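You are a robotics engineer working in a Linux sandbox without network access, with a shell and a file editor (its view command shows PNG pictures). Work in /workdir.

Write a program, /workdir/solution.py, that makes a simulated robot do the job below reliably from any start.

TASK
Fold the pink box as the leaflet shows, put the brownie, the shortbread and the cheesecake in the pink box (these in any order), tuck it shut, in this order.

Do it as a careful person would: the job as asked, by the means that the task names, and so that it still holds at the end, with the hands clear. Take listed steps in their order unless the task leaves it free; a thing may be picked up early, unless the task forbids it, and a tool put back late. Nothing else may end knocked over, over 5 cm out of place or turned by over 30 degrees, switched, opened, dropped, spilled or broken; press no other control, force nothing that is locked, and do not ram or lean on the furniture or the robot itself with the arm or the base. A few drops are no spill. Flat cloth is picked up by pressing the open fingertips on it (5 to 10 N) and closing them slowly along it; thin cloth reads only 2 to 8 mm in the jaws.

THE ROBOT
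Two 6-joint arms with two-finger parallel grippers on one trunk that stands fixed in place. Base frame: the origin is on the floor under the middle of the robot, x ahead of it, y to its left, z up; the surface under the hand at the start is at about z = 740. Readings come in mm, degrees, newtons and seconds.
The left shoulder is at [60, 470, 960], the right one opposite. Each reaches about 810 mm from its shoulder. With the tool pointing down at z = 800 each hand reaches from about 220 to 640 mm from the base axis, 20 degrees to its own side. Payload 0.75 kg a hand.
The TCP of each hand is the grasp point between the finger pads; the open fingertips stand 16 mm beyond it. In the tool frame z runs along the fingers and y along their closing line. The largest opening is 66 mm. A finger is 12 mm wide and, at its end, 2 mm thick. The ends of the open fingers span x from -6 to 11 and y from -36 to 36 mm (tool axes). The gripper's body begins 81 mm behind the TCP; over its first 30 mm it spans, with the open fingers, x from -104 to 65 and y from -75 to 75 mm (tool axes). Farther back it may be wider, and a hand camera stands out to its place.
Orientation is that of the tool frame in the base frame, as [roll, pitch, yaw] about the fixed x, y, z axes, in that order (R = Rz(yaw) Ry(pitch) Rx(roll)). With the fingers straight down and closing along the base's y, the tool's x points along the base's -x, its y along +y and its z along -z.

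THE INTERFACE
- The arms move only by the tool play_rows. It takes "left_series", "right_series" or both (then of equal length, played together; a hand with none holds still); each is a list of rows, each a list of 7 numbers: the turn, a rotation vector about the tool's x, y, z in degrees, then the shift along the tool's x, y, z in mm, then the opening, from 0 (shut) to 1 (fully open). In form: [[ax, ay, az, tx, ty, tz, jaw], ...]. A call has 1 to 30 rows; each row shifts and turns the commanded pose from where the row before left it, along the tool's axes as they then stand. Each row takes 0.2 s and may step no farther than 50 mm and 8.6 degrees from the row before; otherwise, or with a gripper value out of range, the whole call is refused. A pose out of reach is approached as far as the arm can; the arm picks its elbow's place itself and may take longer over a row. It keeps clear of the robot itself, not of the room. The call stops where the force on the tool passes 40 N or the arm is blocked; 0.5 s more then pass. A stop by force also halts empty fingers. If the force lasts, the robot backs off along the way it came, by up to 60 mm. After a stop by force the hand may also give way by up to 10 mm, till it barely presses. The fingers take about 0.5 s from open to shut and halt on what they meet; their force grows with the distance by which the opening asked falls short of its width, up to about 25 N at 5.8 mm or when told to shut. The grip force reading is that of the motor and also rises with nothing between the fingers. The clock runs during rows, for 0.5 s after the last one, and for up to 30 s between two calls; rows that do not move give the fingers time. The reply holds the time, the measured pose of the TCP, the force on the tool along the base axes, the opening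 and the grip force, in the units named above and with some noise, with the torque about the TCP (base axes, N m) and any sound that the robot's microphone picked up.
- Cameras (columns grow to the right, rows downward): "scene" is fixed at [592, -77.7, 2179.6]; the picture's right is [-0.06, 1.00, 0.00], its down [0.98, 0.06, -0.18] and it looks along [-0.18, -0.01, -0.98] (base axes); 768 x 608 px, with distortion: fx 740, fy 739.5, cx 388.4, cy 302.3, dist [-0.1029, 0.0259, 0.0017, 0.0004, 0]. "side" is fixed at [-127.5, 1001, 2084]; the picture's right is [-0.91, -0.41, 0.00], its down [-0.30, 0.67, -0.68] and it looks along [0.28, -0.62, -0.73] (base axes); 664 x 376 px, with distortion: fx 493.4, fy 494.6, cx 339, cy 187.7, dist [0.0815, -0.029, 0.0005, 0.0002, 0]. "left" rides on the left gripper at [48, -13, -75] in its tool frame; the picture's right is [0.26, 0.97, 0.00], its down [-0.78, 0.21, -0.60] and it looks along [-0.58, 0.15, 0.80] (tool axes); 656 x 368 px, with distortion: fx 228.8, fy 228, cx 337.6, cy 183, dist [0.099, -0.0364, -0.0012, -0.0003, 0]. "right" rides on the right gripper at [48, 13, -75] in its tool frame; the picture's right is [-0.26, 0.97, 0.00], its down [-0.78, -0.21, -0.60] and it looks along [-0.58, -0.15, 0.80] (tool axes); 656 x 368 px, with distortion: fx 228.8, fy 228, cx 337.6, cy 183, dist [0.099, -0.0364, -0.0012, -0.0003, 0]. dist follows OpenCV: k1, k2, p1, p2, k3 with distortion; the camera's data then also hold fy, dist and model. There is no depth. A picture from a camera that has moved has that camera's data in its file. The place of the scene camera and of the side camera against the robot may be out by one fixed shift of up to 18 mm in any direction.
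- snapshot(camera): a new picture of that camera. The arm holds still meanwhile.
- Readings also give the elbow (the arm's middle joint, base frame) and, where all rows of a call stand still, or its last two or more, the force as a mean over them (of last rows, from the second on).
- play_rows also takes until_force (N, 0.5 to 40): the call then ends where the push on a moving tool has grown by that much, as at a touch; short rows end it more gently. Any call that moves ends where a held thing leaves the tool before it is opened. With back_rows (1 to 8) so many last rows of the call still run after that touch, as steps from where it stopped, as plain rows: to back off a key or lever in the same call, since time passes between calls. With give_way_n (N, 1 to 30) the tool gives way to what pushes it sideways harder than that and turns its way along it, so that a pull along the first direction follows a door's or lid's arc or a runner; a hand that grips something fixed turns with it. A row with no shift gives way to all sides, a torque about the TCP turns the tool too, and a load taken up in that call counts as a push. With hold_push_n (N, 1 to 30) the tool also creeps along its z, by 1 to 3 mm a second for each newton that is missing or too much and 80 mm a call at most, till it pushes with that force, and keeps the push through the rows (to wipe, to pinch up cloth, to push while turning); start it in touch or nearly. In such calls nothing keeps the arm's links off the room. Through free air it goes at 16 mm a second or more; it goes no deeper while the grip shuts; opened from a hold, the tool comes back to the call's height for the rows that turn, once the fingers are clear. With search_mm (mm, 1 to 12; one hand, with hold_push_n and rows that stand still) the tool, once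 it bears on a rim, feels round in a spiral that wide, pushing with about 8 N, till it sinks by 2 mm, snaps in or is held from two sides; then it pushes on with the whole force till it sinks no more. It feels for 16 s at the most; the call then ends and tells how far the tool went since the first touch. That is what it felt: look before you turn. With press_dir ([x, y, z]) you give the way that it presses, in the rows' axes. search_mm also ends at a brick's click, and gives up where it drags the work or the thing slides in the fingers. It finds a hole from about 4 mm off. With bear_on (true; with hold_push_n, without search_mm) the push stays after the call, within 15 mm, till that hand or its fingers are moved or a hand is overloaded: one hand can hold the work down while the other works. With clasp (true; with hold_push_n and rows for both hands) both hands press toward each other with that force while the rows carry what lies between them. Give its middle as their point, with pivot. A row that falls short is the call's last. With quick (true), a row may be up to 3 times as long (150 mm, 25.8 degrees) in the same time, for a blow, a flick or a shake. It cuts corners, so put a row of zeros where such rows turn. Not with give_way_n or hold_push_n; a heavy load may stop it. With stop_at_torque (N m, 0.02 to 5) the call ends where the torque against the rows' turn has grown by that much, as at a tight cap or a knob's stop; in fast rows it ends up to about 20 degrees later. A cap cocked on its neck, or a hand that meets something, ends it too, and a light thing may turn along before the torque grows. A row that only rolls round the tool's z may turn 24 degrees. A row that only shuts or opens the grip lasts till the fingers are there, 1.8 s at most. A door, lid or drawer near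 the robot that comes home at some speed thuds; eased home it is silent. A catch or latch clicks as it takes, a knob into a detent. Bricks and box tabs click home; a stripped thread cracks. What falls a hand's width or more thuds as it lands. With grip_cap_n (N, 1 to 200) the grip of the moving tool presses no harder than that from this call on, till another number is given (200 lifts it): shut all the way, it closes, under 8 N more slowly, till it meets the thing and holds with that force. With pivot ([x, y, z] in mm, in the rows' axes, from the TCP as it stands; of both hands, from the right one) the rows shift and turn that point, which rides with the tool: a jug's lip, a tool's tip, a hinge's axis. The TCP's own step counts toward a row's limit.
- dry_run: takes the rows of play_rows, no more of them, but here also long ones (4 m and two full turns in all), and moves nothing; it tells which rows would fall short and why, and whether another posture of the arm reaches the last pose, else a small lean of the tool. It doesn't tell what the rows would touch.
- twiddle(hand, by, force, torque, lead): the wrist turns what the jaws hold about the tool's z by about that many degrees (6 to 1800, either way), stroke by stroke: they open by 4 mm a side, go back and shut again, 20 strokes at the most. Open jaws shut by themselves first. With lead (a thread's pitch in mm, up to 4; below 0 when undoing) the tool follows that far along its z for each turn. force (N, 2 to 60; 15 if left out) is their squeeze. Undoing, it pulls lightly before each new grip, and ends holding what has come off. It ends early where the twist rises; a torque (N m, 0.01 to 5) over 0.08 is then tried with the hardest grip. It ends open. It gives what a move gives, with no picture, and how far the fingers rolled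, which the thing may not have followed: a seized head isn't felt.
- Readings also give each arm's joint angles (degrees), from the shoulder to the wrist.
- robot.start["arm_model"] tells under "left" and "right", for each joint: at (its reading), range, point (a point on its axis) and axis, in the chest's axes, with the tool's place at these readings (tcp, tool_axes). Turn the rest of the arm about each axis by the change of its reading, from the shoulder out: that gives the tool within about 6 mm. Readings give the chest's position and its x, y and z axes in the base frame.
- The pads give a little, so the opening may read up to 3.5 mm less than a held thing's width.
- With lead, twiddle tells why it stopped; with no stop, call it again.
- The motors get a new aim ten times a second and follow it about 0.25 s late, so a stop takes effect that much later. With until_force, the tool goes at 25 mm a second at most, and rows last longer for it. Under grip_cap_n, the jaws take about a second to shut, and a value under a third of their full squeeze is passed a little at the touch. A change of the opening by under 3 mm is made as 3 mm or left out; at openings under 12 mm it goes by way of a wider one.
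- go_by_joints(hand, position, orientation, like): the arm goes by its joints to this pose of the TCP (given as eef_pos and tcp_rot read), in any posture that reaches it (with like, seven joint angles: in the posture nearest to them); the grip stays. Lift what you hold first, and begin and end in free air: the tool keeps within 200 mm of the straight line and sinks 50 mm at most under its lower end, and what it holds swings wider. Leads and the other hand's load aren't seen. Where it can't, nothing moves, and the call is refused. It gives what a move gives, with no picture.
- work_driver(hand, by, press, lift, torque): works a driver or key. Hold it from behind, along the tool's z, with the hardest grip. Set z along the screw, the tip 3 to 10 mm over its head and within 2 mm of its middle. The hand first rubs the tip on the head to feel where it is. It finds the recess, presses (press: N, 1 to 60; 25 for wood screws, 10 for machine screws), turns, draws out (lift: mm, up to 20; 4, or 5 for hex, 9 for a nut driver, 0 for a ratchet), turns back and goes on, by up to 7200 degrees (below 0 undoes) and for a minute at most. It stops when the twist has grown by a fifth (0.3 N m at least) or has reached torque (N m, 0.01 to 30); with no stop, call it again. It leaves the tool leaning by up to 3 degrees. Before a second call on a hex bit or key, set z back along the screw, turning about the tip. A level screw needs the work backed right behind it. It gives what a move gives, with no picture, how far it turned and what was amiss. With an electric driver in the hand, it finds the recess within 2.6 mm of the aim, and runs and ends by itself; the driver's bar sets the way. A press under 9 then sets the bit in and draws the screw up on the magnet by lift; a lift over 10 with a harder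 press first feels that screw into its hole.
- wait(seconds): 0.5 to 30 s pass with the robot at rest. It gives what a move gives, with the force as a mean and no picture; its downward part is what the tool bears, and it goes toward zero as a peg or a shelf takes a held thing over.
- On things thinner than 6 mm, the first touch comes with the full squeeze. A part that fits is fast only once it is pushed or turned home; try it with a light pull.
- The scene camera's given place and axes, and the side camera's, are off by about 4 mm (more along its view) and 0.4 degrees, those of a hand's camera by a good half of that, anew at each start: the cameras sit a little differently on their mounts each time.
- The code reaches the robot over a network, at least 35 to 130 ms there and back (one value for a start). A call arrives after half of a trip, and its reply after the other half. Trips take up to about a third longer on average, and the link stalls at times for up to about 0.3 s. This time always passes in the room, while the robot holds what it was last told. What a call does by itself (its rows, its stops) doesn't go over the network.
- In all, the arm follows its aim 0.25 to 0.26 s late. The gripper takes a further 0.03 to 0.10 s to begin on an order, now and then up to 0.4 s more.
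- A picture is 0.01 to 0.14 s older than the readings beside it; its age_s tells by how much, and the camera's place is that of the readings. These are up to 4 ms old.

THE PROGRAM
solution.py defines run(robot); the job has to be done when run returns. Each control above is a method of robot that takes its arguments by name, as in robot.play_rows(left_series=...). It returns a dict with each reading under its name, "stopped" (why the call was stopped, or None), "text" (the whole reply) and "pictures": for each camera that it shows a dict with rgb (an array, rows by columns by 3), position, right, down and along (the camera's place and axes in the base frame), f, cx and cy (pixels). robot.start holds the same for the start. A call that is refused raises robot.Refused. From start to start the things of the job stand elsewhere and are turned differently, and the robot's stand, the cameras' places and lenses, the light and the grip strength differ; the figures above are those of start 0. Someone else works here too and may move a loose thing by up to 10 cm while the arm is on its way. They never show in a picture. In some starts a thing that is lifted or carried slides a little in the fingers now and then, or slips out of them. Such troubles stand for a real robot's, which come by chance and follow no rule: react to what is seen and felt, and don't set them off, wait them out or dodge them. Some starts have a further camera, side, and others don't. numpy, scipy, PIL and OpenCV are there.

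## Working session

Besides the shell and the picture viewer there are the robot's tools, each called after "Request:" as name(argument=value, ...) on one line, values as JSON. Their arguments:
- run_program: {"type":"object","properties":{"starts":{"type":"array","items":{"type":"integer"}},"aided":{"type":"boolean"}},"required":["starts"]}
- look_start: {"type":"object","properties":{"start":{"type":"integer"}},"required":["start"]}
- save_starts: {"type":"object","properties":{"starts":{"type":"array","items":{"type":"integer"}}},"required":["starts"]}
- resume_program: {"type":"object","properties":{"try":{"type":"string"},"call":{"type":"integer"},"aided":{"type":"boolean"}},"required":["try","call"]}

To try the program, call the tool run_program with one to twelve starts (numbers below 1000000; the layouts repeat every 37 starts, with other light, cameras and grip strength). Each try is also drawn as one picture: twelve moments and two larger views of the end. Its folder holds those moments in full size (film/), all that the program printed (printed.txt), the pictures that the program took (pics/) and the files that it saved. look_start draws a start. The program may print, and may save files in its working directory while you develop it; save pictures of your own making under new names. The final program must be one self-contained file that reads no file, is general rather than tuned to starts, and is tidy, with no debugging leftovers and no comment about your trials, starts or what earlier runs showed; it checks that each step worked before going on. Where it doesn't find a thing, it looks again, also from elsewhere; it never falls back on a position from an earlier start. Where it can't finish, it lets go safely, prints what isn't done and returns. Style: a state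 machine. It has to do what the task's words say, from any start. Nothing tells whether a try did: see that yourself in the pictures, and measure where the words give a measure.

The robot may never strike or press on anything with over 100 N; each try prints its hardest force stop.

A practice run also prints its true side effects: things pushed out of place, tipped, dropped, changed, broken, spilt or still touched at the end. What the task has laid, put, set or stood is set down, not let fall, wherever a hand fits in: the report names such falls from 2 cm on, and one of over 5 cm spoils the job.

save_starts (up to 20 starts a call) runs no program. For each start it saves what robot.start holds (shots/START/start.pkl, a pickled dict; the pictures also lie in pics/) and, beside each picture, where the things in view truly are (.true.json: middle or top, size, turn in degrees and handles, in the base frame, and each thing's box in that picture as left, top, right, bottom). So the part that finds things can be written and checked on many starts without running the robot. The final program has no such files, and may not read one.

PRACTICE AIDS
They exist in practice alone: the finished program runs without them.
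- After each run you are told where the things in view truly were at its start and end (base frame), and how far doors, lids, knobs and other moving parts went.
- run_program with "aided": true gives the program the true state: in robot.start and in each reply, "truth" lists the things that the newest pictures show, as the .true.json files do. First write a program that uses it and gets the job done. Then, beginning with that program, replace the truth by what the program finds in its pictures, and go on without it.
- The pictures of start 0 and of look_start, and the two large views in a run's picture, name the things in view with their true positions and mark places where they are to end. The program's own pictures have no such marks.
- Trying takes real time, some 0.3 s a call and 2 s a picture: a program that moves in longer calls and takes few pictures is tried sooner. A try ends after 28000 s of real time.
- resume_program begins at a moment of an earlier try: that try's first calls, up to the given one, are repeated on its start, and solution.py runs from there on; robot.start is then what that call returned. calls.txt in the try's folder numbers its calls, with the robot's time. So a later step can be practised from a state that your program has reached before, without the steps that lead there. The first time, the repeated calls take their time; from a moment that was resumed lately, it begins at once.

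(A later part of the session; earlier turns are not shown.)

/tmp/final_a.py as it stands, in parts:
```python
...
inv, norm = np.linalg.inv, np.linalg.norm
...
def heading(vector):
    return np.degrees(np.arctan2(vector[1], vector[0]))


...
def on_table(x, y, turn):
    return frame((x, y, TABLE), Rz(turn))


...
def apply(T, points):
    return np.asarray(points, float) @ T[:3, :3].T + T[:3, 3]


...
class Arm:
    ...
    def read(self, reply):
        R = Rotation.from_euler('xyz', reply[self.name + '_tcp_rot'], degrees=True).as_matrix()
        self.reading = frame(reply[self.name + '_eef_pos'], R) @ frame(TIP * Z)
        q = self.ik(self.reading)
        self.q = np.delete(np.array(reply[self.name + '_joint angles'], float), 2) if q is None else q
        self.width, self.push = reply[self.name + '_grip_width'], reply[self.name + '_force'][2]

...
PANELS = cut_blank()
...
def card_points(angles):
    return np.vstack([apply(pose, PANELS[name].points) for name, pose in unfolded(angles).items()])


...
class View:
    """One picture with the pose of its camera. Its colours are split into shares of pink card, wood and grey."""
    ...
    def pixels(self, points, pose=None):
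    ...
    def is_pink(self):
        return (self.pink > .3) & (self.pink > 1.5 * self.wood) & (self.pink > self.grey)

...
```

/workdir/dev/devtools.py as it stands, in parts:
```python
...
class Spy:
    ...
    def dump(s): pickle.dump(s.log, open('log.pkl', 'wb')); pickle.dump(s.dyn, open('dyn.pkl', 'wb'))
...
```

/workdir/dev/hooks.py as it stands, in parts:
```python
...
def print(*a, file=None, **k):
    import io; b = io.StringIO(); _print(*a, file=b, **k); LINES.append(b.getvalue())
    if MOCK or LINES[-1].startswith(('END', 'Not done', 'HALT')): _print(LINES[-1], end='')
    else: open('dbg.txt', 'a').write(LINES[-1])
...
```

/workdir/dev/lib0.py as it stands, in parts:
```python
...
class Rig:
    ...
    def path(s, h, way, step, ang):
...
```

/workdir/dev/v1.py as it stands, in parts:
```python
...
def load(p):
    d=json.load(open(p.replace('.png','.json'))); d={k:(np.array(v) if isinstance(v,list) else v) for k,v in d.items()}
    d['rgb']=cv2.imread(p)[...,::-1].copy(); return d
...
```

View /tmp/a.png

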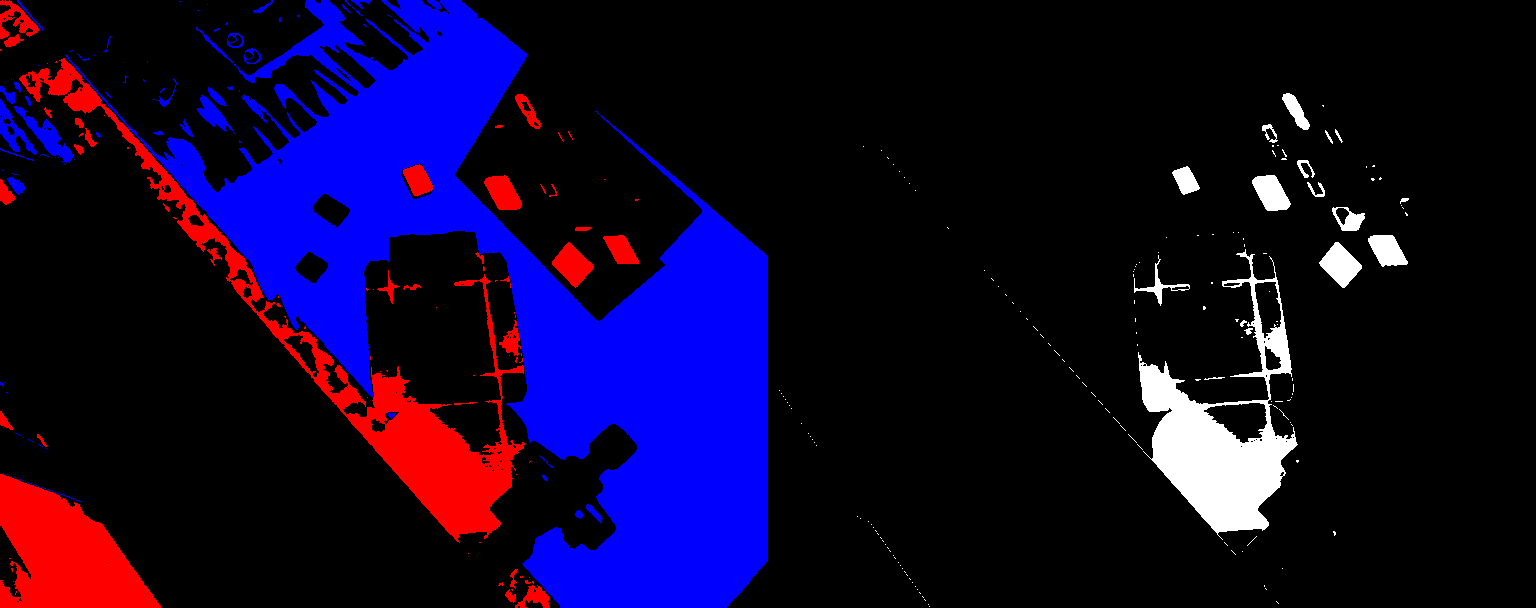

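Request:
save_starts(starts=[239,500,501,502,503,504,505,506,507,508,509,510,511,512,513,514,515,516,517,518])

```text
shots/239: start.pkl, pics/000_scene.true.json, pics/000_right.true.json, pics/000_left.true.json, pics/000_side.true.json
shots/500: start.pkl, pics/000_scene.true.json, pics/000_right.true.json, pics/000_left.true.json, pics/000_side.true.json
shots/501: start.pkl, pics/000_scene.true.json, pics/000_right.true.json, pics/000_left.true.json, pics/000_side.true.json
shots/502: start.pkl, pics/000_scene.true.json, pics/000_right.true.json, pics/000_left.true.json, pics/000_side.true.json
shots/503: start.pkl, pics/000_scene.true.json, pics/000_right.true.json, pics/000_left.true.json, pics/000_side.true.json
shots/504: start.pkl, pics/000_scene.true.json, pics/000_right.true.json, pics/000_left.true.json, pics/000_side.true.json
shots/505: start.pkl, pics/000_scene.true.json, pics/000_right.true.json, pics/000_left.true.json, pics/000_side.true.json
shots/506: start.pkl, pics/000_scene.true.json, pics/000_right.true.json, pics/000_left.true.json, pics/000_side.true.json
shots/507: start.pkl, pics/000_scene.true.json, pics/000_right.true.json, pics/000_left.true.json, pics/000_side.true.json
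shots/508: start.pkl, pics/000_scene.true.json, pics/000_right.true.json, pics/000_left.true.json, pics/000_side.true.json
shots/509: start.pkl, pics/000_scene.true.json, pics/000_right.true.json, pics/000_left.true.json, pics/000_side.true.json
shots/510: start.pkl, pics/000_scene.true.json, pics/000_right.true.json, pics/000_left.true.json, pics/000_side.true.json
shots/511: start.pkl, pics/000_scene.true.json, pics/000_right.true.json, pics/000_left.true.json, pics/000_side.true.json
shots/512: start.pkl, pics/000_scene.true.json, pics/000_right.true.json, pics/000_left.true.json, pics/000_side.true.json
shots/513: start.pkl, pics/000_scene.true.json, pics/000_right.true.json, pics/000_left.true.json, pics/000_side.true.json
shots/514: start.pkl, pics/000_scene.true.json, pics/000_right.true.json, pics/000_left.true.json, pics/000_side.true.json
shots/515: start.pkl, pics/000_scene.true.json, pics/000_right.true.json, pics/000_left.true.json, pics/000_side.true.json
shots/516: start.pkl, pics/000_scene.true.json, pics/000_right.true.json, pics/000_left.true.json, pics/000_side.true.json
shots/517: start.pkl, pics/000_scene.true.json, pics/000_right.true.json, pics/000_left.true.json, pics/000_side.true.json
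shots/518: start.pkl, pics/000_scene.true.json, pics/000_right.true.json, pics/000_left.true.json, pics/000_side.true.json
```

```bash
cd /workdir; cat src/d_tfit.py
```

```text
# ------------------------------------------------------------------------------------------------ fitting the box
PINK, WOOD, CUT = range(3)                      # what a ray meets: a face, no card, or a grey cut edge


def line_of(name):
    """A panel and those that it hangs from."""
    return [name] + line_of(PANELS[name].parent) if name else []


def slabs():
    """Each panel as a convex slab: its bounding planes with their looks, and short pieces of its edges."""
    planes, looks, pieces = np.tile([0., 0, 0, -1], (len(PANELS), 9, 1)), np.full((len(PANELS), 9), PINK), []
    for i, (name, panel) in enumerate(PANELS.items()):
        planes[i, :2] = (0, 0, -1, 0), (0, 0, 1, -CARD)
        creases = [PANELS[other] for other in CREASES if name in (other, PANELS[other].parent)]
        corners = np.insert(panel.outline, 2, 0, 1)
        for j, (a, b) in enumerate(zip(corners, np.roll(corners, -1, 0)), 2):
            along, count = unit(b - a), round(norm(b - a) / 7)
            planes[i, j] = *np.cross(along, Z), -np.cross(along, Z) @ a
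            if all(abs(((a + b) / 2 - crease.pivot) @ crease.out) > .1 for crease in creases):
                looks[i, j] = CUT
            pieces += [(i, *a + (b - a) * (k + .5) / count + z * Z, *along) for k in range(count) for z in (0, CARD)]
    pieces = np.array(pieces)
    return planes, looks, pieces[:, 0].astype(int), pieces[:, 1:4], pieces[:, 4:]


PLANES, LOOKS, EDGE_PANEL, EDGE_POINT, EDGE_WAY = slabs()
MOVES_WITH = np.array([[crease in line_of(name) for crease in CREASES] for name in PANELS])


def trace(poses, eye, rays):
    """What each ray meets first: its look, its panel and its distance."""
    planes = np.float32(PLANES @ inv(frame(-eye) @ poses)).transpose(1, 0, 2)
    slopes = planes[..., :3] @ np.float32(rays.T) + 1e-9
    reach = -planes[..., 3:] / slopes
    entry = np.where(slopes < 0, reach, 0)
    depth = entry.max(0)
    depth[(depth > np.where(slopes > 0, reach, np.inf).min(0)) | (depth == 0)] = np.inf
    panel, ray = depth.argmin(0), np.arange(len(rays))
    depth, missed = depth[panel, ray], np.isinf(depth[panel, ray])
    return np.where(missed, WOOD, LOOKS[panel, entry[:, panel, ray].argmax(0)]), np.where(missed, -1, panel), depth


Edges = namedtuple('Edges', 'panel point gain offset strength weight')


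def match_edges(view, camera, poses, radius):
    """Seeks each piece of edge that should show in a picture, up to `radius` pixels to either side of its place."""
    turn, eye = poses[EDGE_PANEL, :3, :3], camera[:3, 3]
    point = np.einsum('nij,nj->ni', turn, EDGE_POINT) + poses[EDGE_PANEL, :3, 3]
    way = np.einsum('nij,nj->ni', turn, EDGE_WAY)
    pixel, ray = norm(point - eye, axis=1) / view.focal[0], unit(point - eye)
    across = np.cross(way, ray)
    weight, across = np.minimum(1, 1.3 * norm(across, axis=1) / pixel), unit(across) * pixel[:, None]
    (_, brink), _, (_, top) = Room.PLATFORM
    i = np.flatnonzero((ray @ camera[:3, 2] > .5) & (view.sample(view.free, view.pixels(point[None], camera))[0] > .9)
                       & (np.minimum(point[:, 0], view.cast(point, top)[:, 0]) > brink + 10))
    look, panel, depth = (part.reshape(2, -1) for part in trace(
        poses, eye, unit(np.vstack([(point - eye + side * across)[i] for side in (-.7, .7)]))))
    own = panel == EDGE_PANEL[i]
    shows = (look[0] != look[1]) & own.any(0) & (own | (depth > pixel[i] * view.focal[0] - 4)).all(0)
    i, look = i[shows], look[:, shows]
    if not len(i):
        return Edges(i, point[i], point[i], *np.zeros((3, 0)))
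    steps = np.arange(-radius - 2, radius + 2.1)
    lines = point[i, None] + steps[:, None] * across[i, None]
    pixels = [view.pixels(lines + along * way[i, None], camera) for along in (-2.4, 0, 2.4)]
    shares = np.mean([view.sample(view.shares, line) for line in pixels], 0)
    gains, losses = (sign * (shares[:, 2:] - shares[:, :-2])[np.arange(len(i)), :, side]
                     for sign, side in zip((1, -1), look[::-1]))
    light = cv2.blur(abs(shares).sum(-1), (5, 1))[:, 1:-1] + .1
    step = (gains + losses) / light * (view.sample(view.free, pixels[1])[:, 1:-1] > .9)
    best = 1 + (np.minimum(step, .7 + .1 * step) * (1 - .3 * abs(steps[1:-1]) / radius))[:, 1:-1].argmax(1)
    before, peak, after = (step[np.arange(len(i)), best + k] for k in (-1, 0, 1))
    offset = steps[best + 1] + np.clip(.5 * (before - after) / np.minimum(before + after - 2 * peak, -.01), -1, 1)
    strength = np.clip((peak - .15) / .35, 0, 1)
    return Edges(EDGE_PANEL[i], point[i], across[i] / pixel[i, None] ** 2, offset, strength, weight[i])


class Fit:
    """Fits the folded blank to pictures. Its figures are the box's place, the creases' angles and, for each picture,
    a twist that takes the camera to where it truly was. Each has a guess and a spread."""
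    ANGLES = slice(3, 3 + len(CREASES))

    def __init__(self, views, box, angles, place_spread, angle_spread, camera_spread):
        self.views = views
        self.x = self.guess = np.r_[place_of(box), [angles[name] for name in CREASES], np.zeros(6 * len(views))]
        self.spread = np.r_[place_spread, angle_spread, np.tile(np.repeat(camera_spread, 3), len(views))]
        self.information = np.diag(self.spread ** -2.)

    def angles(self, x):
        return dict(zip(CREASES, x[self.ANGLES]))

    def seen_angles(self):
        """The fitted angles. Creases that the pictures tell little about keep their guess; nearly flat is flat."""
        seen = (np.diag(inv(self.information)) < .8) | (self.spread > 10)
        angles = self.angles(np.where(seen, self.x, self.guess))
        return {name: angle * (abs(angle) > 1.5) for name, angle in angles.items()}

    def poses(self, x):
        return on_table(*x[:3]) @ np.array(list(unfolded(self.angles(x)).values()))

    def cameras(self, x):
        return [view.pose @ twist(own) for view, own in zip(self.views, x[self.ANGLES.stop:].reshape(-1, 6))]

    def edges(self, x, radius):
        poses = self.poses(x)
        return [match_edges(view, camera, poses, radius) for view, camera in zip(self.views, self.cameras(x))]

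    def surprise(self, x):
        return norm((x - self.guess) / self.spread) ** 2

    def support(self, x, within=1.5):
        """For each panel, how much of its edges is found in place, and how much should show."""
        edges = Edges(*map(np.concatenate, zip(*self.edges(x, np.ceil(within)))))
        found = edges.strength / (1 + (edges.offset / within) ** 4)
        return [np.bincount(edges.panel, edges.weight * share, len(PANELS)) for share in (found, 1)]

    def worth(self, x, within=1.5):
        found, due = self.support(x, within)
        return found.sum() - .3 * due.sum()

    def direction(self, changes):
        step = np.zeros(len(self.x))
        step[self.ANGLES] = [changes.get(name, 0) for name in CREASES]
        return step

    def possible(self, x):
        return x[self.ANGLES].min() > -8 and x[self.ANGLES].max() < 112

    def cover(self, steps, mm=4., size=150):
        """Moves along these steps, coarsely and then finely, till the outline covers most pink and least wood."""
        middle, around = self.x[:2], mm * np.arange(-size, size + 1)
        plans = [view.plan(view.free * np.clip(2 * (view.pink - view.wood), -1, 1) * (view.is_pink() | view.is_wood()),
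                           middle[0] + around, middle[1] + around, TABLE) for view in self.views]

        def covered(x):
            faces = [apply(pose, panel.face) for pose, panel in zip(self.poses(x), PANELS.values())]
            return sum(np.vdot(plan, painted([view.cast(face, TABLE) - middle for face in faces], size, mm))
                       for view, plan in zip(self.views, plans)) * mm ** 2 / 150 - self.surprise(x)

        best = covered(self.x)
        for scale, step in product((16, 16, 8, 8, 4, 4, 2, 2), steps):
            for x in filter(self.possible, [self.x + k * scale * step for k in (-2, -1, 1, 2)]):
                best, self.x = max((best, self.x), (covered(x), x), key=lambda choice: choice[0])

    def scan(self, name):
        """Sets a crease to the angle at which most of the edges are found."""
        now = self.angles(self.x)[name]
        turns = [turn for turn in np.arange(-108, 109, 4) if -3 < now + turn < 104 or not turn]
        self.x = max((self.x + self.direction({name: turn}) for turn in turns),
                     key=lambda x: self.worth(x, 2.5) - self.surprise(x) / 2)

    def refine(self, radii):
        """Gauss-Newton steps on the edges that are found within each of these radii in turn."""
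        for radius in radii:
            poses, cameras, rows = self.poses(self.x), self.cameras(self.x), []
            axes = [X, Y, Z] + [pose[:3, :3] @ np.cross(PANELS[name].out, Z) for pose, name in zip(poses[1:], CREASES)]
            pivots = [apply(pose, panel.pivot) for pose, panel in zip(poses, PANELS.values())]
            found = self.edges(self.x, radius)
            for k, (camera, edges) in enumerate(zip(cameras, found)):
                def turning(pivot):
                    return np.radians(np.cross(edges.point - pivot, edges.gain))

                turns = np.stack([turning(pivot) @ axis for pivot, axis in zip(pivots, axes[2:])], 1)
                own = -np.hstack([edges.gain @ camera[:3, :3], turning(camera[:3, 3]) @ camera[:3, :3]])
                rows.append(np.hstack([edges.gain[:, :2], turns[:, :1], turns[:, 1:] * MOVES_WITH[edges.panel],
                                       np.kron(np.eye(len(cameras))[k], own)]))
            J, edges = np.vstack(rows), Edges(*map(np.concatenate, zip(*found)))
            step, prior = np.zeros(len(self.x)), self.spread ** -2.
            for scale in np.maximum(.8, radius * np.array([.7, .5, .35, .25, .25])):
                weight = edges.weight * edges.strength / (1 + ((edges.offset - J @ step) / scale) ** 2) / scale ** 2
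                self.information = J.T * weight @ J + np.diag(prior)
                step = np.linalg.solve(self.information, J.T @ (weight * edges.offset) + prior * (self.guess - self.x))
            self.x = self.x + step


def fit_box(views, box, angles, loose):
    """Fits the box from a guess in which the loose creases may be far out."""
    spread = [30 if name in loose and name != 'rim' else 3 if angles[name] else .05 for name in CREASES]
    fit = Fit(views, box, angles, (40, 40, 10), spread, (.7, .15))
    loose = [name for name in CREASES if name in loose and name != 'rim']
    fit.cover([*np.eye(3, len(fit.x)) * [[1], [1], [.3]],
               *(fit.direction({name: .3 if name in ('back', 'lid') else 1}) for name in loose)])
    fit.refine((8, 5))
    for name in loose:
        if name not in ('back', 'lid'):
            fit.scan(name)
    fit.refine((5, 3, 2, 2))
    return fit


def best_fit(views, box, shapes, loose):
    return max((fit_box(views, box, angles, loose) for angles in shapes), key=lambda fit: fit.worth(fit.x))


def sight_blank(view, box):
    """The flat blank's pose in the camera's frame with its covariance, or None."""
    fit = Fit([view], box, dict.fromkeys(CREASES, 0), [.001] * 3, [.001] * len(CREASES), (10, 5))
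    fit.refine((30, 24, 18, 12, 8, 5, 3, 2, 2))
    found, due = map(sum, fit.support(fit.x))
    if found > max(30, .5 * due):
        return view, inv(fit.cameras(fit.x)[0]) @ box, inv(fit.information)[-6:, -6:]


def calibrate(arms, sightings, box):
    """Sets the arms' joint offsets and camera seats so that their sightings of the blank agree; gives its pose."""
    spread = np.r_[np.tile([1, .6, .6, 2, 2, 2.5, 2, 2, 2, .3, .3, .3], 2), 30, 30, 1, 5]
    weights = [np.linalg.cholesky(inv(.5 * covariance + np.diag([.4] * 3 + [.08] * 3) ** 2)).T
               for _, _, covariance in sightings]

    def moved(x):
        return frame(box[:3, 3] + x[24:27], Rz(x[27]) @ box[:3, :3])

    def misfit(scaled):
        x, misses = scaled * spread, []
        for (view, seen, _), weight in zip(sightings, weights):
            own = x[12 * arms.index(view.arm):][:12]
            camera = view.arm.fk(view.q + own[:6]) @ view.arm.given_mount @ twist(own[6:])
            misses.append(weight @ untwist(inv(camera) @ moved(x) @ inv(seen)))
        return np.concatenate(misses + [scaled])

    x = least_squares(misfit, np.zeros(28), loss='soft_l1', f_scale=2).x * spread
    for arm, own in zip(arms, x[:24].reshape(2, 12)):
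        motors = arm.ik(arm.goal) - arm.offset
        arm.offset, arm.mount = own[:6], arm.given_mount @ twist(own[6:])
        arm.aim = arm.aim._replace(point=arm.aim.point._replace(pose=arm.fk(motors + arm.offset)))
    return on_table(*place_of(moved(x)))
```

Request:
save_starts(starts=[519,520,521,522,523,524,525,526,527,528,529,530,531,532,533,534,535,536,537,538])

```text
shots/519: start.pkl, pics/000_scene.true.json, pics/000_right.true.json, pics/000_left.true.json, pics/000_side.true.json
shots/520: start.pkl, pics/000_scene.true.json, pics/000_right.true.json, pics/000_left.true.json, pics/000_side.true.json
shots/521: start.pkl, pics/000_scene.true.json, pics/000_right.true.json, pics/000_left.true.json, pics/000_side.true.json
shots/522: start.pkl, pics/000_scene.true.json, pics/000_right.true.json, pics/000_left.true.json, pics/000_side.true.json
shots/523: start.pkl, pics/000_scene.true.json, pics/000_right.true.json, pics/000_left.true.json, pics/000_side.true.json
shots/524: start.pkl, pics/000_scene.true.json, pics/000_right.true.json, pics/000_left.true.json, pics/000_side.true.json
shots/525: start.pkl, pics/000_scene.true.json, pics/000_right.true.json, pics/000_left.true.json, pics/000_side.true.json
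shots/526: start.pkl, pics/000_scene.true.json, pics/000_right.true.json, pics/000_left.true.json, pics/000_side.true.json
shots/527: start.pkl, pics/000_scene.true.json, pics/000_right.true.json, pics/000_left.true.json, pics/000_side.true.json
shots/528: start.pkl, pics/000_scene.true.json, pics/000_right.true.json, pics/000_left.true.json, pics/000_side.true.json
shots/529: start.pkl, pics/000_scene.true.json, pics/000_right.true.json, pics/000_left.true.json, pics/000_side.true.json
shots/530: start.pkl, pics/000_scene.true.json, pics/000_right.true.json, pics/000_left.true.json, pics/000_side.true.json
shots/531: start.pkl, pics/000_scene.true.json, pics/000_right.true.json, pics/000_left.true.json, pics/000_side.true.json
shots/532: start.pkl, pics/000_scene.true.json, pics/000_right.true.json, pics/000_left.true.json, pics/000_side.true.json
shots/533: start.pkl, pics/000_scene.true.json, pics/000_right.true.json, pics/000_left.true.json, pics/000_side.true.json
shots/534: start.pkl, pics/000_scene.true.json, pics/000_right.true.json, pics/000_left.true.json, pics/000_side.true.json
shots/535: start.pkl, pics/000_scene.true.json, pics/000_right.true.json, pics/000_left.true.json, pics/000_side.true.json
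shots/536: start.pkl, pics/000_scene.true.json, pics/000_right.true.json, pics/000_left.true.json, pics/000_side.true.json
shots/537: start.pkl, pics/000_scene.true.json, pics/000_right.true.json, pics/000_left.true.json, pics/000_side.true.json
shots/538: start.pkl, pics/000_scene.true.json, pics/000_right.true.json, pics/000_left.true.json, pics/000_side.true.json
```

Request:
save_starts(starts=[539,540,541,542,543,544,545,546,547,548,549,550,551,552,553,554,555,556,557,558])

```text
shots/539: start.pkl, pics/000_scene.true.json, pics/000_right.true.json, pics/000_left.true.json, pics/000_side.true.json
shots/540: start.pkl, pics/000_scene.true.json, pics/000_right.true.json, pics/000_left.true.json, pics/000_side.true.json
shots/541: start.pkl, pics/000_scene.true.json, pics/000_right.true.json, pics/000_left.true.json, pics/000_side.true.json
shots/542: start.pkl, pics/000_scene.true.json, pics/000_right.true.json, pics/000_left.true.json, pics/000_side.true.json
shots/543: start.pkl, pics/000_scene.true.json, pics/000_right.true.json, pics/000_left.true.json, pics/000_side.true.json
shots/544: start.pkl, pics/000_scene.true.json, pics/000_right.true.json, pics/000_left.true.json, pics/000_side.true.json
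shots/545: start.pkl, pics/000_scene.true.json, pics/000_right.true.json, pics/000_left.true.json, pics/000_side.true.json
shots/546: start.pkl, pics/000_scene.true.json, pics/000_right.true.json, pics/000_left.true.json, pics/000_side.true.json
shots/547: start.pkl, pics/000_scene.true.json, pics/000_right.true.json, pics/000_left.true.json, pics/000_side.true.json
shots/548: start.pkl, pics/000_scene.true.json, pics/000_right.true.json, pics/000_left.true.json, pics/000_side.true.json
shots/549: start.pkl, pics/000_scene.true.json, pics/000_right.true.json, pics/000_left.true.json, pics/000_side.true.json
shots/550: start.pkl, pics/000_scene.true.json, pics/000_right.true.json, pics/000_left.true.json, pics/000_side.true.json
shots/551: start.pkl, pics/000_scene.true.json, pics/000_right.true.json, pics/000_left.true.json, pics/000_side.true.json
shots/552: start.pkl, pics/000_scene.true.json, pics/000_right.true.json, pics/000_left.true.json, pics/000_side.true.json
shots/553: start.pkl, pics/000_scene.true.json, pics/000_right.true.json, pics/000_left.true.json, pics/000_side.true.json
shots/554: start.pkl, pics/000_scene.true.json, pics/000_right.true.json, pics/000_left.true.json, pics/000_side.true.json
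shots/555: start.pkl, pics/000_scene.true.json, pics/000_right.true.json, pics/000_left.true.json, pics/000_side.true.json
shots/556: start.pkl, pics/000_scene.true.json, pics/000_right.true.json, pics/000_left.true.json, pics/000_side.true.json
shots/557: start.pkl, pics/000_scene.true.json, pics/000_right.true.json, pics/000_left.true.json, pics/000_side.true.json
shots/558: start.pkl, pics/000_scene.true.json, pics/000_right.true.json, pics/000_left.true.json, pics/000_side.true.json
```

Request:
save_starts(starts=[559,560,561,562,563,564,565,566,567,568,569,570,571,572,573,574,575,576,577,578])

```text
shots/559: start.pkl, pics/000_scene.true.json, pics/000_right.true.json, pics/000_left.true.json, pics/000_side.true.json
shots/560: start.pkl, pics/000_scene.true.json, pics/000_right.true.json, pics/000_left.true.json, pics/000_side.true.json
shots/561: start.pkl, pics/000_scene.true.json, pics/000_right.true.json, pics/000_left.true.json, pics/000_side.true.json
shots/562: start.pkl, pics/000_scene.true.json, pics/000_right.true.json, pics/000_left.true.json, pics/000_side.true.json
shots/563: start.pkl, pics/000_scene.true.json, pics/000_right.true.json, pics/000_left.true.json, pics/000_side.true.json
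shots/564: start.pkl, pics/000_scene.true.json, pics/000_right.true.json, pics/000_left.true.json, pics/000_side.true.json
shots/565: start.pkl, pics/000_scene.true.json, pics/000_right.true.json, pics/000_left.true.json, pics/000_side.true.json
shots/566: start.pkl, pics/000_scene.true.json, pics/000_right.true.json, pics/000_left.true.json, pics/000_side.true.json
shots/567: start.pkl, pics/000_scene.true.json, pics/000_right.true.json, pics/000_left.true.json, pics/000_side.true.json
shots/568: start.pkl, pics/000_scene.true.json, pics/000_right.true.json, pics/000_left.true.json, pics/000_side.true.json
shots/569: start.pkl, pics/000_scene.true.json, pics/000_right.true.json, pics/000_left.true.json, pics/000_side.true.json
shots/570: start.pkl, pics/000_scene.true.json, pics/000_right.true.json, pics/000_left.true.json, pics/000_side.true.json
shots/571: start.pkl, pics/000_scene.true.json, pics/000_right.true.json, pics/000_left.true.json, pics/000_side.true.json
shots/572: start.pkl, pics/000_scene.true.json, pics/000_right.true.json, pics/000_left.true.json, pics/000_side.true.json
shots/573: start.pkl, pics/000_scene.true.json, pics/000_right.true.json, pics/000_left.true.json, pics/000_side.true.json
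shots/574: start.pkl, pics/000_scene.true.json, pics/000_right.true.json, pics/000_left.true.json, pics/000_side.true.json
shots/575: start.pkl, pics/000_scene.true.json, pics/000_right.true.json, pics/000_left.true.json, pics/000_side.true.json
shots/576: start.pkl, pics/000_scene.true.json, pics/000_right.true.json, pics/000_left.true.json, pics/000_side.true.json
shots/577: start.pkl, pics/000_scene.true.json, pics/000_right.true.json, pics/000_left.true.json, pics/000_side.true.json
shots/578: start.pkl, pics/000_scene.true.json, pics/000_right.true.json, pics/000_left.true.json, pics/000_side.true.json
```

Request:
save_starts(starts=[579,580,581,582,583,584,585,586,587,588,589,590,591,592,593,594,595,596,597,598])

```text
shots/579: start.pkl, pics/000_scene.true.json, pics/000_right.true.json, pics/000_left.true.json, pics/000_side.true.json
shots/580: start.pkl, pics/000_scene.true.json, pics/000_right.true.json, pics/000_left.true.json, pics/000_side.true.json
shots/581: start.pkl, pics/000_scene.true.json, pics/000_right.true.json, pics/000_left.true.json, pics/000_side.true.json
shots/582: start.pkl, pics/000_scene.true.json, pics/000_right.true.json, pics/000_left.true.json, pics/000_side.true.json
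shots/583: start.pkl, pics/000_scene.true.json, pics/000_right.true.json, pics/000_left.true.json, pics/000_side.true.json
shots/584: start.pkl, pics/000_scene.true.json, pics/000_right.true.json, pics/000_left.true.json, pics/000_side.true.json
shots/585: start.pkl, pics/000_scene.true.json, pics/000_right.true.json, pics/000_left.true.json, pics/000_side.true.json
shots/586: start.pkl, pics/000_scene.true.json, pics/000_right.true.json, pics/000_left.true.json, pics/000_side.true.json
shots/587: start.pkl, pics/000_scene.true.json, pics/000_right.true.json, pics/000_left.true.json, pics/000_side.true.json
shots/588: start.pkl, pics/000_scene.true.json, pics/000_right.true.json, pics/000_left.true.json, pics/000_side.true.json
shots/589: start.pkl, pics/000_scene.true.json, pics/000_right.true.json, pics/000_left.true.json, pics/000_side.true.json
shots/590: start.pkl, pics/000_scene.true.json, pics/000_right.true.json, pics/000_left.true.json, pics/000_side.true.json
shots/591: start.pkl, pics/000_scene.true.json, pics/000_right.true.json, pics/000_left.true.json, pics/000_side.true.json
shots/592: start.pkl, pics/000_scene.true.json, pics/000_right.true.json, pics/000_left.true.json, pics/000_side.true.json
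shots/593: start.pkl, pics/000_scene.true.json, pics/000_right.true.json, pics/000_left.true.json, pics/000_side.true.json
shots/594: start.pkl, pics/000_scene.true.json, pics/000_right.true.json, pics/000_left.true.json, pics/000_side.true.json
shots/595: start.pkl, pics/000_scene.true.json, pics/000_right.true.json, pics/000_left.true.json, pics/000_side.true.json
shots/596: start.pkl, pics/000_scene.true.json, pics/000_right.true.json, pics/000_left.true.json, pics/000_side.true.json
shots/597: start.pkl, pics/000_scene.true.json, pics/000_right.true.json, pics/000_left.true.json, pics/000_side.true.json
shots/598: start.pkl, pics/000_scene.true.json, pics/000_right.true.json, pics/000_left.true.json, pics/000_side.true.json
```

Request:
save_starts(starts=[599,600,601,602,603,604,605,606,607,608,609,610,611,612,613,614,615,616,617,618])

```text
shots/599: start.pkl, pics/000_scene.true.json, pics/000_right.true.json, pics/000_left.true.json, pics/000_side.true.json
shots/600: start.pkl, pics/000_scene.true.json, pics/000_right.true.json, pics/000_left.true.json, pics/000_side.true.json
shots/601: start.pkl, pics/000_scene.true.json, pics/000_right.true.json, pics/000_left.true.json, pics/000_side.true.json
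shots/602: start.pkl, pics/000_scene.true.json, pics/000_right.true.json, pics/000_left.true.json, pics/000_side.true.json
shots/603: start.pkl, pics/000_scene.true.json, pics/000_right.true.json, pics/000_left.true.json, pics/000_side.true.json
shots/604: start.pkl, pics/000_scene.true.json, pics/000_right.true.json, pics/000_left.true.json, pics/000_side.true.json
shots/605: start.pkl, pics/000_scene.true.json, pics/000_right.true.json, pics/000_left.true.json, pics/000_side.true.json
shots/606: start.pkl, pics/000_scene.true.json, pics/000_right.true.json, pics/000_left.true.json, pics/000_side.true.json
shots/607: start.pkl, pics/000_scene.true.json, pics/000_right.true.json, pics/000_left.true.json, pics/000_side.true.json
shots/608: start.pkl, pics/000_scene.true.json, pics/000_right.true.json, pics/000_left.true.json, pics/000_side.true.json
shots/609: start.pkl, pics/000_scene.true.json, pics/000_right.true.json, pics/000_left.true.json, pics/000_side.true.json
shots/610: start.pkl, pics/000_scene.true.json, pics/000_right.true.json, pics/000_left.true.json, pics/000_side.true.json
shots/611: start.pkl, pics/000_scene.true.json, pics/000_right.true.json, pics/000_left.true.json, pics/000_side.true.json
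shots/612: start.pkl, pics/000_scene.true.json, pics/000_right.true.json, pics/000_left.true.json, pics/000_side.true.json
shots/613: start.pkl, pics/000_scene.true.json, pics/000_right.true.json, pics/000_left.true.json, pics/000_side.true.json
shots/614: start.pkl, pics/000_scene.true.json, pics/000_right.true.json, pics/000_left.true.json, pics/000_side.true.json
shots/615: start.pkl, pics/000_scene.true.json, pics/000_right.true.json, pics/000_left.true.json, pics/000_side.true.json
shots/616: start.pkl, pics/000_scene.true.json, pics/000_right.true.json, pics/000_left.true.json, pics/000_side.true.json
shots/617: start.pkl, pics/000_scene.true.json, pics/000_right.true.json, pics/000_left.true.json, pics/000_side.true.json
shots/618: start.pkl, pics/000_scene.true.json, pics/000_right.true.json, pics/000_left.true.json, pics/000_side.true.json
```

```bash
cd /workdir; ls shots | wc -l; python - <<'E'
import json
d=json.load(open('shots/239/pics/000_scene.true.json')); print(json.dumps(d)[:2500])
E
```

```text
197
{"time_s": 0.0, "things": [{"name": "pink box", "centre": [436.0, -129.0, 741.0], "size": [183.0, 193.0, 3.0], "yaw": 143.0, "tilt": 0, "foot_top_z": [740.0, 743.0], "box": [416, 279, 498, 380]}, {"name": "brownie", "centre": [329.0, 134.0, 751.0], "size": [50.0, 50.0, 22.0], "yaw": -77.0, "tilt": 0, "foot_top_z": [740.0, 762.0], "box": [293, 249, 330, 285]}, {"name": "pink box inside", "top": [435.0, -131.0, 743.0], "size": [156.0, 156.0], "yaw": 143.0}, {"name": "shortbread", "centre": [440.0, 207.0, 749.0], "size": [65.0, 40.0, 19.0], "yaw": -77.0, "tilt": 0, "foot_top_z": [740.0, 759.0], "box": [313, 194, 350, 228]}, {"name": "cheesecake", "centre": [616.0, 141.0, 751.0], "size": [65.0, 42.0, 23.0], "yaw": -109.0, "tilt": 0, "foot_top_z": [740.0, 763.0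], "box": [402, 164, 433, 201]}, {"name": "pink box right side", "centre": [342.0, -59.0, 741.0], "moves": "turns", "axis": [0.6, 0.8, 0.0], "pivot": [363.0, -75.0, 741.0], "now": 0.0, "shut_open": [90.0, 0.0], "box": [365, 299, 388, 383]}, {"name": "pink box right back ear", "centre": [269.0, -157.0, 741.0], "handles": [[260.0, -177.0, 741.0]], "moves": "turns", "axis": [-0.8, 0.6, 0.0], "pivot": [286.0, -134.0, 741.0], "now": 0.0, "shut_open": [90.0, 0.0], "box": [373, 380, 391, 413]}, {"name": "pink box right front ear", "centre": [416.0, 39.0, 741.0], "handles": [[433.0, 54.0, 741.0]], "moves": "turns", "axis": [0.8, -0.6, 0.0], "pivot": [398.0, 16.0, 741.0], "now": -0.0, "shut_open": [90.0, 0.0]}, {"name": "pink box back wall", "centre": [363.0, -227.0, 741.0], "moves": "turns", "axis": [-0.8, 0.6, 0.0], "pivot": [378.0, -207.0, 741.0], "now": -0.0, "shut_open": [90.0, 0.0], "box": [424, 374, 501, 406]}, {"name": "pink box front wall", "centre": [509.0, -32.0, 741.0], "moves": "turns", "axis": [0.8, -0.6, 0.0], "pivot": [494.0, -52.0, 741.0], "now": -0.0, "shut_open": [90.0, 0.0], "box": [407, 256, 484, 283]}, {"name": "pink box wall top", "centre": [527.0, -8.0, 741.0], "moves": "turns", "axis": [0.8, -0.6, 0.0], "pivot": [525.0, -11.0, 741.0], "now": -0.0, "shut_open": [90.0, 0.0], "box": [409, 254, 479, 262]}, {"name": "pink box right lid wing", "centre": [205.0, -260.0, 741.0], "handles": [[186.0, -260.0, 741.0]], "moves": "turns", "axis": [0.6, 0.8, 0.0], "pivot": [223.0, -269.0, 741.0], "now": 0.0, "shut_open": [90.0, 0.0], "box": [383, 437, 407, 443]}, {"name": "pink box left side", "centre": [530.0, -200.0, 741.0], "moves": "turns", "axis": [-0.6, -0.8, 0.0], "pivot": [509.0, -184.0, 741.0], 
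```

```bash
cd /workdir; cat > dev/v2.py <<'E'
import sys,os,json,glob,pickle,numpy as np
G={'__name__':'sol'}; exec(''.join(open(f).read() for f in sorted(glob.glob('/workdir/src/*.py'))),G); globals().update({k:v for k,v in G.items() if k not in('print','__name__')})
def start(s):
    st=pickle.load(open(f'/workdir/shots/{s}/start.pkl','rb'))
    th={t['name']:t for t in json.load(open(f'/workdir/shots/{s}/pics/000_scene.true.json'))['things']}
    return st,th
def truebox(th):
    c=np.array(th['pink box']['centre']); f=np.array(th['pink box front wall']['centre']) if 'pink box front wall' in th else 2*c-np.array(th['pink box back wall']['centre'])
    return on_table(c[0],c[1],heading(f-c))
STARTS=sorted(int(s) for s in os.listdir('/workdir/shots') if s.isdigit())
def cardpix(v,box):
    p=v.pixels(apply(box,np.vstack([PANELS[n].points for n in('base','front','near side','far side','back')])))
    ok=(p[:,0]>2)&(p[:,1]>2)&(p[:,0]<v.rgb.shape[1]-3)&(p[:,1]<v.rgb.shape[0]-3)
    return np.int32(p[ok])
if __name__=='__main__':
    rows=[]
    for s in STARTS:
        st,th=start(s); box=truebox(th)
        out=[s]
        for cam in('scene','left','right'):
            pic=st['pictures'][cam]; v=View(pic); p=cardpix(v,box)
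            c=v.rgb[p[:,1],p[:,0]]; lit=(c[:,0]>c[:,1]*1.04)&(c[:,0]>70)&(c[:,2]>.7*c[:,1])
            if lit.sum()<40: out.append(None); continue
            out.append((np.median(c[lit],0).round(), round(float((c[lit,0]>251).mean()),2), round(float(v.is_pink()[p[lit,1],p[lit,0]].mean()),2), v.table_colour.round()))
        rows.append(out)
    pickle.dump(rows,open('/tmp/rows.pkl','wb'))
    for k,cam in enumerate(('scene','left','right'),1):
        R=[r for r in rows if r[k]]; print(cam,len(R),'clipped>.3:',sum(r[k][1]>.3 for r in R))
        for r in sorted(R,key=lambda r:r[k][2])[:12]: print('  ',r[0],*r[k])
        print('  darkest'); 
        for r in sorted(R,key=lambda r:r[k][0][0])[:3]: print('  ',r[0],*r[k])
        A=np.array([r[k][0] for r in R if r[k][1]<.05]); print('  r/g',np.percentile(A[:,0]/A[:,1],[0,5,50,95,100]).round(2),'b/g',np.percentile(A[:,2]/A[:,1],[0,5,50,95,100]).round(2))
        A=np.array([r[k][3] for r in R]); print('  table r/g',np.percentile(A[:,0]/A[:,1],[0,5,50,95,100]).round(2),'b/g',np.percentile(A[:,2]/A[:,1],[0,5,50,95,100]).round(2),'r',np.percentile(A[:,0],[0,5,50,95,100]))
E
time python dev/v2.py
```

```text
scene 197 clipped>.3: 4
   239 [254. 203. 192.] 0.76 0.48 [200. 117.  48.]
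   27 [152. 107. 101.] 0.0 0.56 [144.  81.  33.]
   514 [165. 114. 107.] 0.0 0.56 [143.  80.  31.]
   15 [213. 147. 135.] 0.15 0.61 [162.  94.  37.]
   546 [202. 141. 135.] 0.0 0.62 [156.  92.  37.]
   108 [172. 116. 109.] 0.0 0.63 [122.  71.  27.]
   111 [195. 132. 127.] 0.0 0.64 [140.  81.  32.]
   610 [180. 117. 110.] 0.0 0.65 [149.  83.  33.]
   32 [229. 155. 149.] 0.14 0.66 [154.  84.  33.]
   102 [169. 112. 101.] 0.0 0.66 [120.  68.  23.]
   552 [156. 103.  97.] 0.0 0.66 [114.  66.  25.]
   600 [148.  96.  91.] 0.0 0.67 [113.  64.  25.]
  darkest
   114 [140.  97.  96.] 0.0 0.99 [103.  61.  25.]
   539 [141.  97.  94.] 0.0 0.91 [109.  61.  23.]
   543 [146.  98.  96.] 0.0 0.97 [110.  63.  27.]
  r/g [1.31 1.36 1.45 1.53 1.63] b/g [0.88 0.91 0.98 1.04 1.05]
  table r/g [1.59 1.65 1.73 1.84 1.98] b/g [0.31 0.36 0.4  0.43 0.48] r [101.  109.8 127.  156.  200. ]
left 189 clipped>.3: 4
   31 [254. 230. 221.] 0.94 0.0 [244. 148.  64.]
   532 [236. 164. 164.] 0.39 0.76 [181. 106.  51.]
   607 [226. 163. 155.] 0.01 0.8 [177. 105.  47.]
   8 [253. 176. 164.] 0.57 0.81 [178. 103.  43.]
   526 [215. 150. 146.] 0.0 0.92 [153.  95.  41.]
   604 [215. 152. 151.] 0.0 0.92 [162. 100.  45.]
   6 [242. 170. 167.] 0.23 0.93 [160.  96.  42.]
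   612 [214. 149. 147.] 0.0 0.93 [155.  90.  40.]
   15 [210. 145. 138.] 0.0 0.94 [152.  85.  36.]
   27 [224. 149. 143.] 0.0 0.95 [170.  97.  43.]
   122 [211. 160. 168.] 0.0 0.95 [149.  97.  46.]
   597 [214. 148. 146.] 0.0 0.95 [156.  92.  42.]
  darkest
   2 [138.  94.  94.] 0.0 1.0 [102.  60.  23.]
   22 [148. 102. 101.] 0.0 0.99 [110.  65.  28.]
   599 [149. 104. 101.] 0.0 0.99 [109.  63.  26.]
  r/g [1.27 1.36 1.43 1.52 1.55] b/g [0.89 0.92 0.99 1.04 1.08]
  table r/g [1.48 1.59 1.68 1.79 1.89] b/g [0.36 0.39 0.43 0.47 0.5 ] r [102.  114.8 142.  169.6 244. ]
right 197 clipped>.3: 5
   519 [238. 109.  84.] 0.34 0.0 [145.  53.  15.]
   0 [254. 193. 200.] 0.57 0.77 [173. 105.  44.]
   27 [216. 158. 161.] 0.0 0.97 [137.  82.  32.]
   510 [253. 182. 185.] 0.56 0.97 [161.  94.  37.]
   541 [214. 152. 150.] 0.0 0.97 [129.  76.  30.]
   23 [185. 126. 122.] 0.0 0.98 [123.  70.  26.]
   24 [226. 164. 162.] 0.0 0.98 [146.  88.  33.]
   26 [200. 139. 136.] 0.0 0.98 [131.  75.  28.]
   100 [179. 124. 125.] 0.0 0.98 [116.  67.  26.]
   115 [225. 166. 167.] 0.03 0.98 [148.  89.  35.]
   118 [211. 148. 148.] 0.0 0.98 [134.  77.  31.]
   134 [184. 127. 127.] 0.0 0.98 [110.  63.  24.]
  darkest
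   12 [147. 112. 121.] 0.0 0.99 [101.  66.  28.]
   25 [150. 106. 105.] 0.0 1.0 [109.  65.  24.]
   137 [150. 103. 103.] 0.0 1.0 [96. 55. 18.]
  r/g [1.31 1.37 1.44 1.54 1.77] b/g [0.89 0.92 0.98 1.04 1.08]
  table r/g [1.53 1.64 1.72 1.83 2.74] b/g [0.28 0.33 0.38 0.42 0.44] r [ 90. 100. 120. 151. 173.]
real	0m7.821s
user	0m6.153s
sys	0m1.002s
```

```bash
cd /workdir; python - <<'E'
import sys; sys.path.insert(0,'dev')
from v2 import *
ims=[start(s)[0]['pictures'][c]['rgb'][...,::-1] for s,c in((31,'left'),(519,'right'),(239,'left'),(239,'right'),(8,'left'),(0,'right'))]
cv2.imwrite('/tmp/a.png',np.vstack([np.hstack(ims[i:i+2]) for i in(0,2,4)]))
E
ls -d runs/*start31 runs/*start8 runs/*start0 | tail -20
```

```text
runs/003_start0
runs/004_start8
runs/005_start8
runs/086_start31
```

View /tmp/a.png

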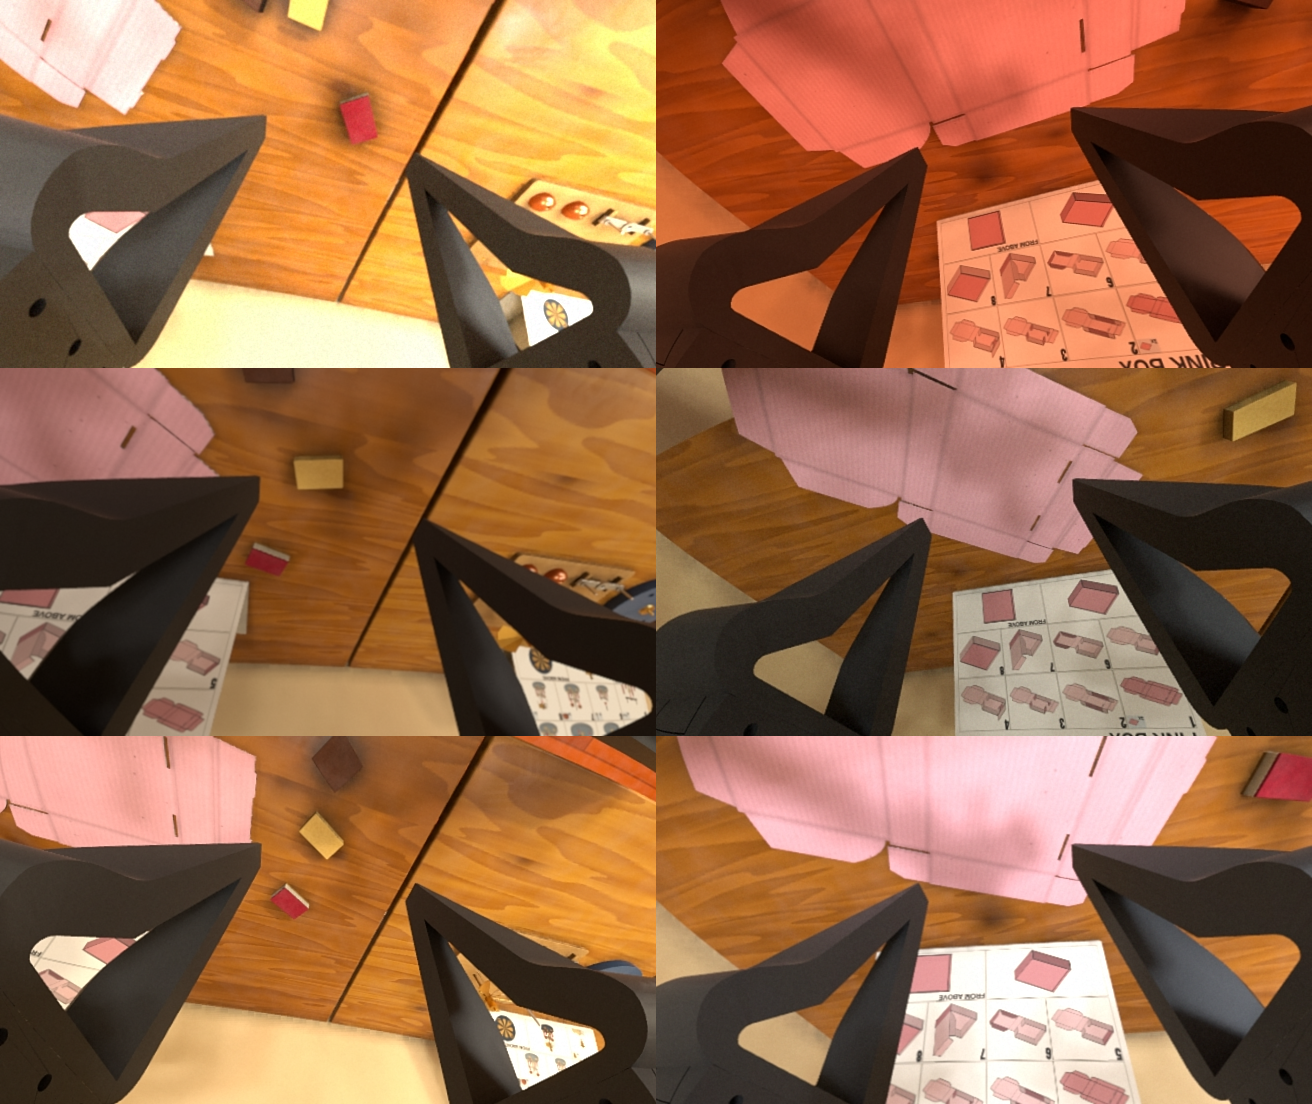

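```bash
cd /workdir; cat runs/086_start31/printed.txt | head -40; python - <<'E'
import glob,cv2,numpy as np
fs=sorted(glob.glob('runs/086_start31/pics/*left.png')); print(len(fs))
for f in fs[:14]:
    im=cv2.imread(f)[...,::-1]; print(f[-14:], im.mean((0,1)).round(), (im[...,0]>251).mean().round(2), np.median(im[320:360,20:80].reshape(-1,3),0))
E
cat > dev/v3.py <<'E'
import sys; sys.path.insert(0,'/workdir/dev')
from v2 import *
rows=[]
for s in STARTS:
    st,th=start(s); box=truebox(th)
    for cam,pic in st['pictures'].items():
        v=View(pic)
        g=np.stack(np.meshgrid(np.arange(300,620,8.),np.arange(-500,350,8.),[740.]),-1).reshape(-1,3)
        card=apply(box,card_points({})); from scipy.spatial import cKDTree
        g=g[cKDTree(card).query(g)[0]>25]
        p=v.pixels(g); ok=(p[:,0]>2)&(p[:,1]>2)&(p[:,0]<v.rgb.shape[1]-3)&(p[:,1]<v.rgb.shape[0]-3)&(apply(inv(v.pose),g)[:,2]>50); p=np.int32(p[ok])
        c=v.rgb[p[:,1],p[:,0]]; sat=(c.max(1)-c.min(1))/(c.max(1)+1); c=c[(sat>.5)&(c.max(1)>np.percentile(c.max(1),50)*.8)]
        raw=pic['rgb'].astype(np.float32); gray=raw.mean(-1)
        noise=np.median(abs(gray-cv2.medianBlur(gray,3)).ravel()[::3]+0); noise=np.mean(np.sort(abs(gray-cv2.medianBlur(gray,3)).ravel())[:int(.9*gray.size)])
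        gm=np.hypot(*np.gradient(cv2.GaussianBlur(gray,(0,0),.6))); gb=np.hypot(*np.gradient(cv2.GaussianBlur(gray,(0,0),3)))
        sharp=np.percentile(gm,99.5)/np.percentile(gb,99.5)
        rows.append((s,cam,*np.median(c,0),(raw[...,0]>251).mean(),noise,sharp,raw.mean()))
pickle.dump(rows,open('/tmp/rows3.pkl','wb'))
for cam in('scene','side','left','right'):
    R=[r for r in rows if r[1]==cam]; S=[r[0] for r in R]; A=np.array([r[2:] for r in R]); print(cam,len(R))
    for nm,x in(('r',A[:,0]),('r/g',A[:,0]/A[:,1]),('b/g',A[:,2]/A[:,1]),('clip',A[:,3]),('noise',A[:,4]),('sharp',A[:,5]),('mean',A[:,6])):
        o=np.argsort(x); print('  %-6s'%nm,'lo',[(S[i],round(float(x[i]),2)) for i in o[:4]],'med %.2f'%np.median(x),'hi',[(S[i],round(float(x[i]),2)) for i in o[-5:]])
E
python dev/v3.py
```

```text
END None troubles 0 visits 1 1 2 4 5 4 3 2 2 2 4 3 5 3 5 3 2 3 3 2 2 5 calls 1059 sim 2636 real 1381 cpu 138
55
s/000_left.png [191. 149.  94.] 0.41 [79. 61. 40.]
s/030_left.png [159. 129. 110.] 0.3 [59. 42. 30.]
s/033_left.png [160. 120.  90.] 0.2 [67. 48. 38.]
s/035_left.png [186. 144. 110.] 0.36 [85.  72.  59.5]
s/038_left.png [196. 169. 146.] 0.5 [77. 60. 50.]
s/040_left.png [191. 154. 129.] 0.48 [65. 50. 36.]
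s/043_left.png [178. 142. 113.] 0.41 [68. 53. 37.]
s/045_left.png [189. 157. 132.] 0.44 [77. 59. 41.]
s/048_left.png [181. 151. 133.] 0.42 [59. 38. 30.]
s/056_left.png [174. 122.  75.] 0.23 [71. 55. 39.]
s/059_left.png [175. 120.  74.] 0.16 [66. 47. 32.]
s/063_left.png [162. 121.  81.] 0.22 [68. 50. 35.]
s/066_left.png [154. 108.  68.] 0.15 [68. 49. 35.]
s/073_left.png [133.  91.  55.] 0.09 [48. 38. 27.]Traceback (most recent call last):
  File "/workdir/dev/v3.py", line 12, in <module>
    c=v.rgb[p[:,1],p[:,0]]; sat=(c.max(1)-c.min(1))/(c.max(1)+1); c=c[(sat>.5)&(c.max(1)>np.percentile(c.max(1),50)*.8)]
                                                                                         ~~~~~~~~~~~~~^^^^^^^^^^^^^
    return _quantile_unchecked(
        a, q, axis, out, overwrite_input, method, keepdims, weights)
    return _ureduce(a,
                    func=_quantile_ureduce_func,
    ...<5 lines>...
                    overwrite_input=overwrite_input,
                    method=method)
    r = func(a, **kwargs)
    result = _quantile(arr,
                       quantiles=q,
    ...<2 lines>...
                       out=out,
                       weights=wgt)
    slices_having_nans = np.isnan(arr[-1, ...])
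                                  ~~~^^^^^^^^^
IndexError: index -1 is out of bounds for axis 0 with size 0
```

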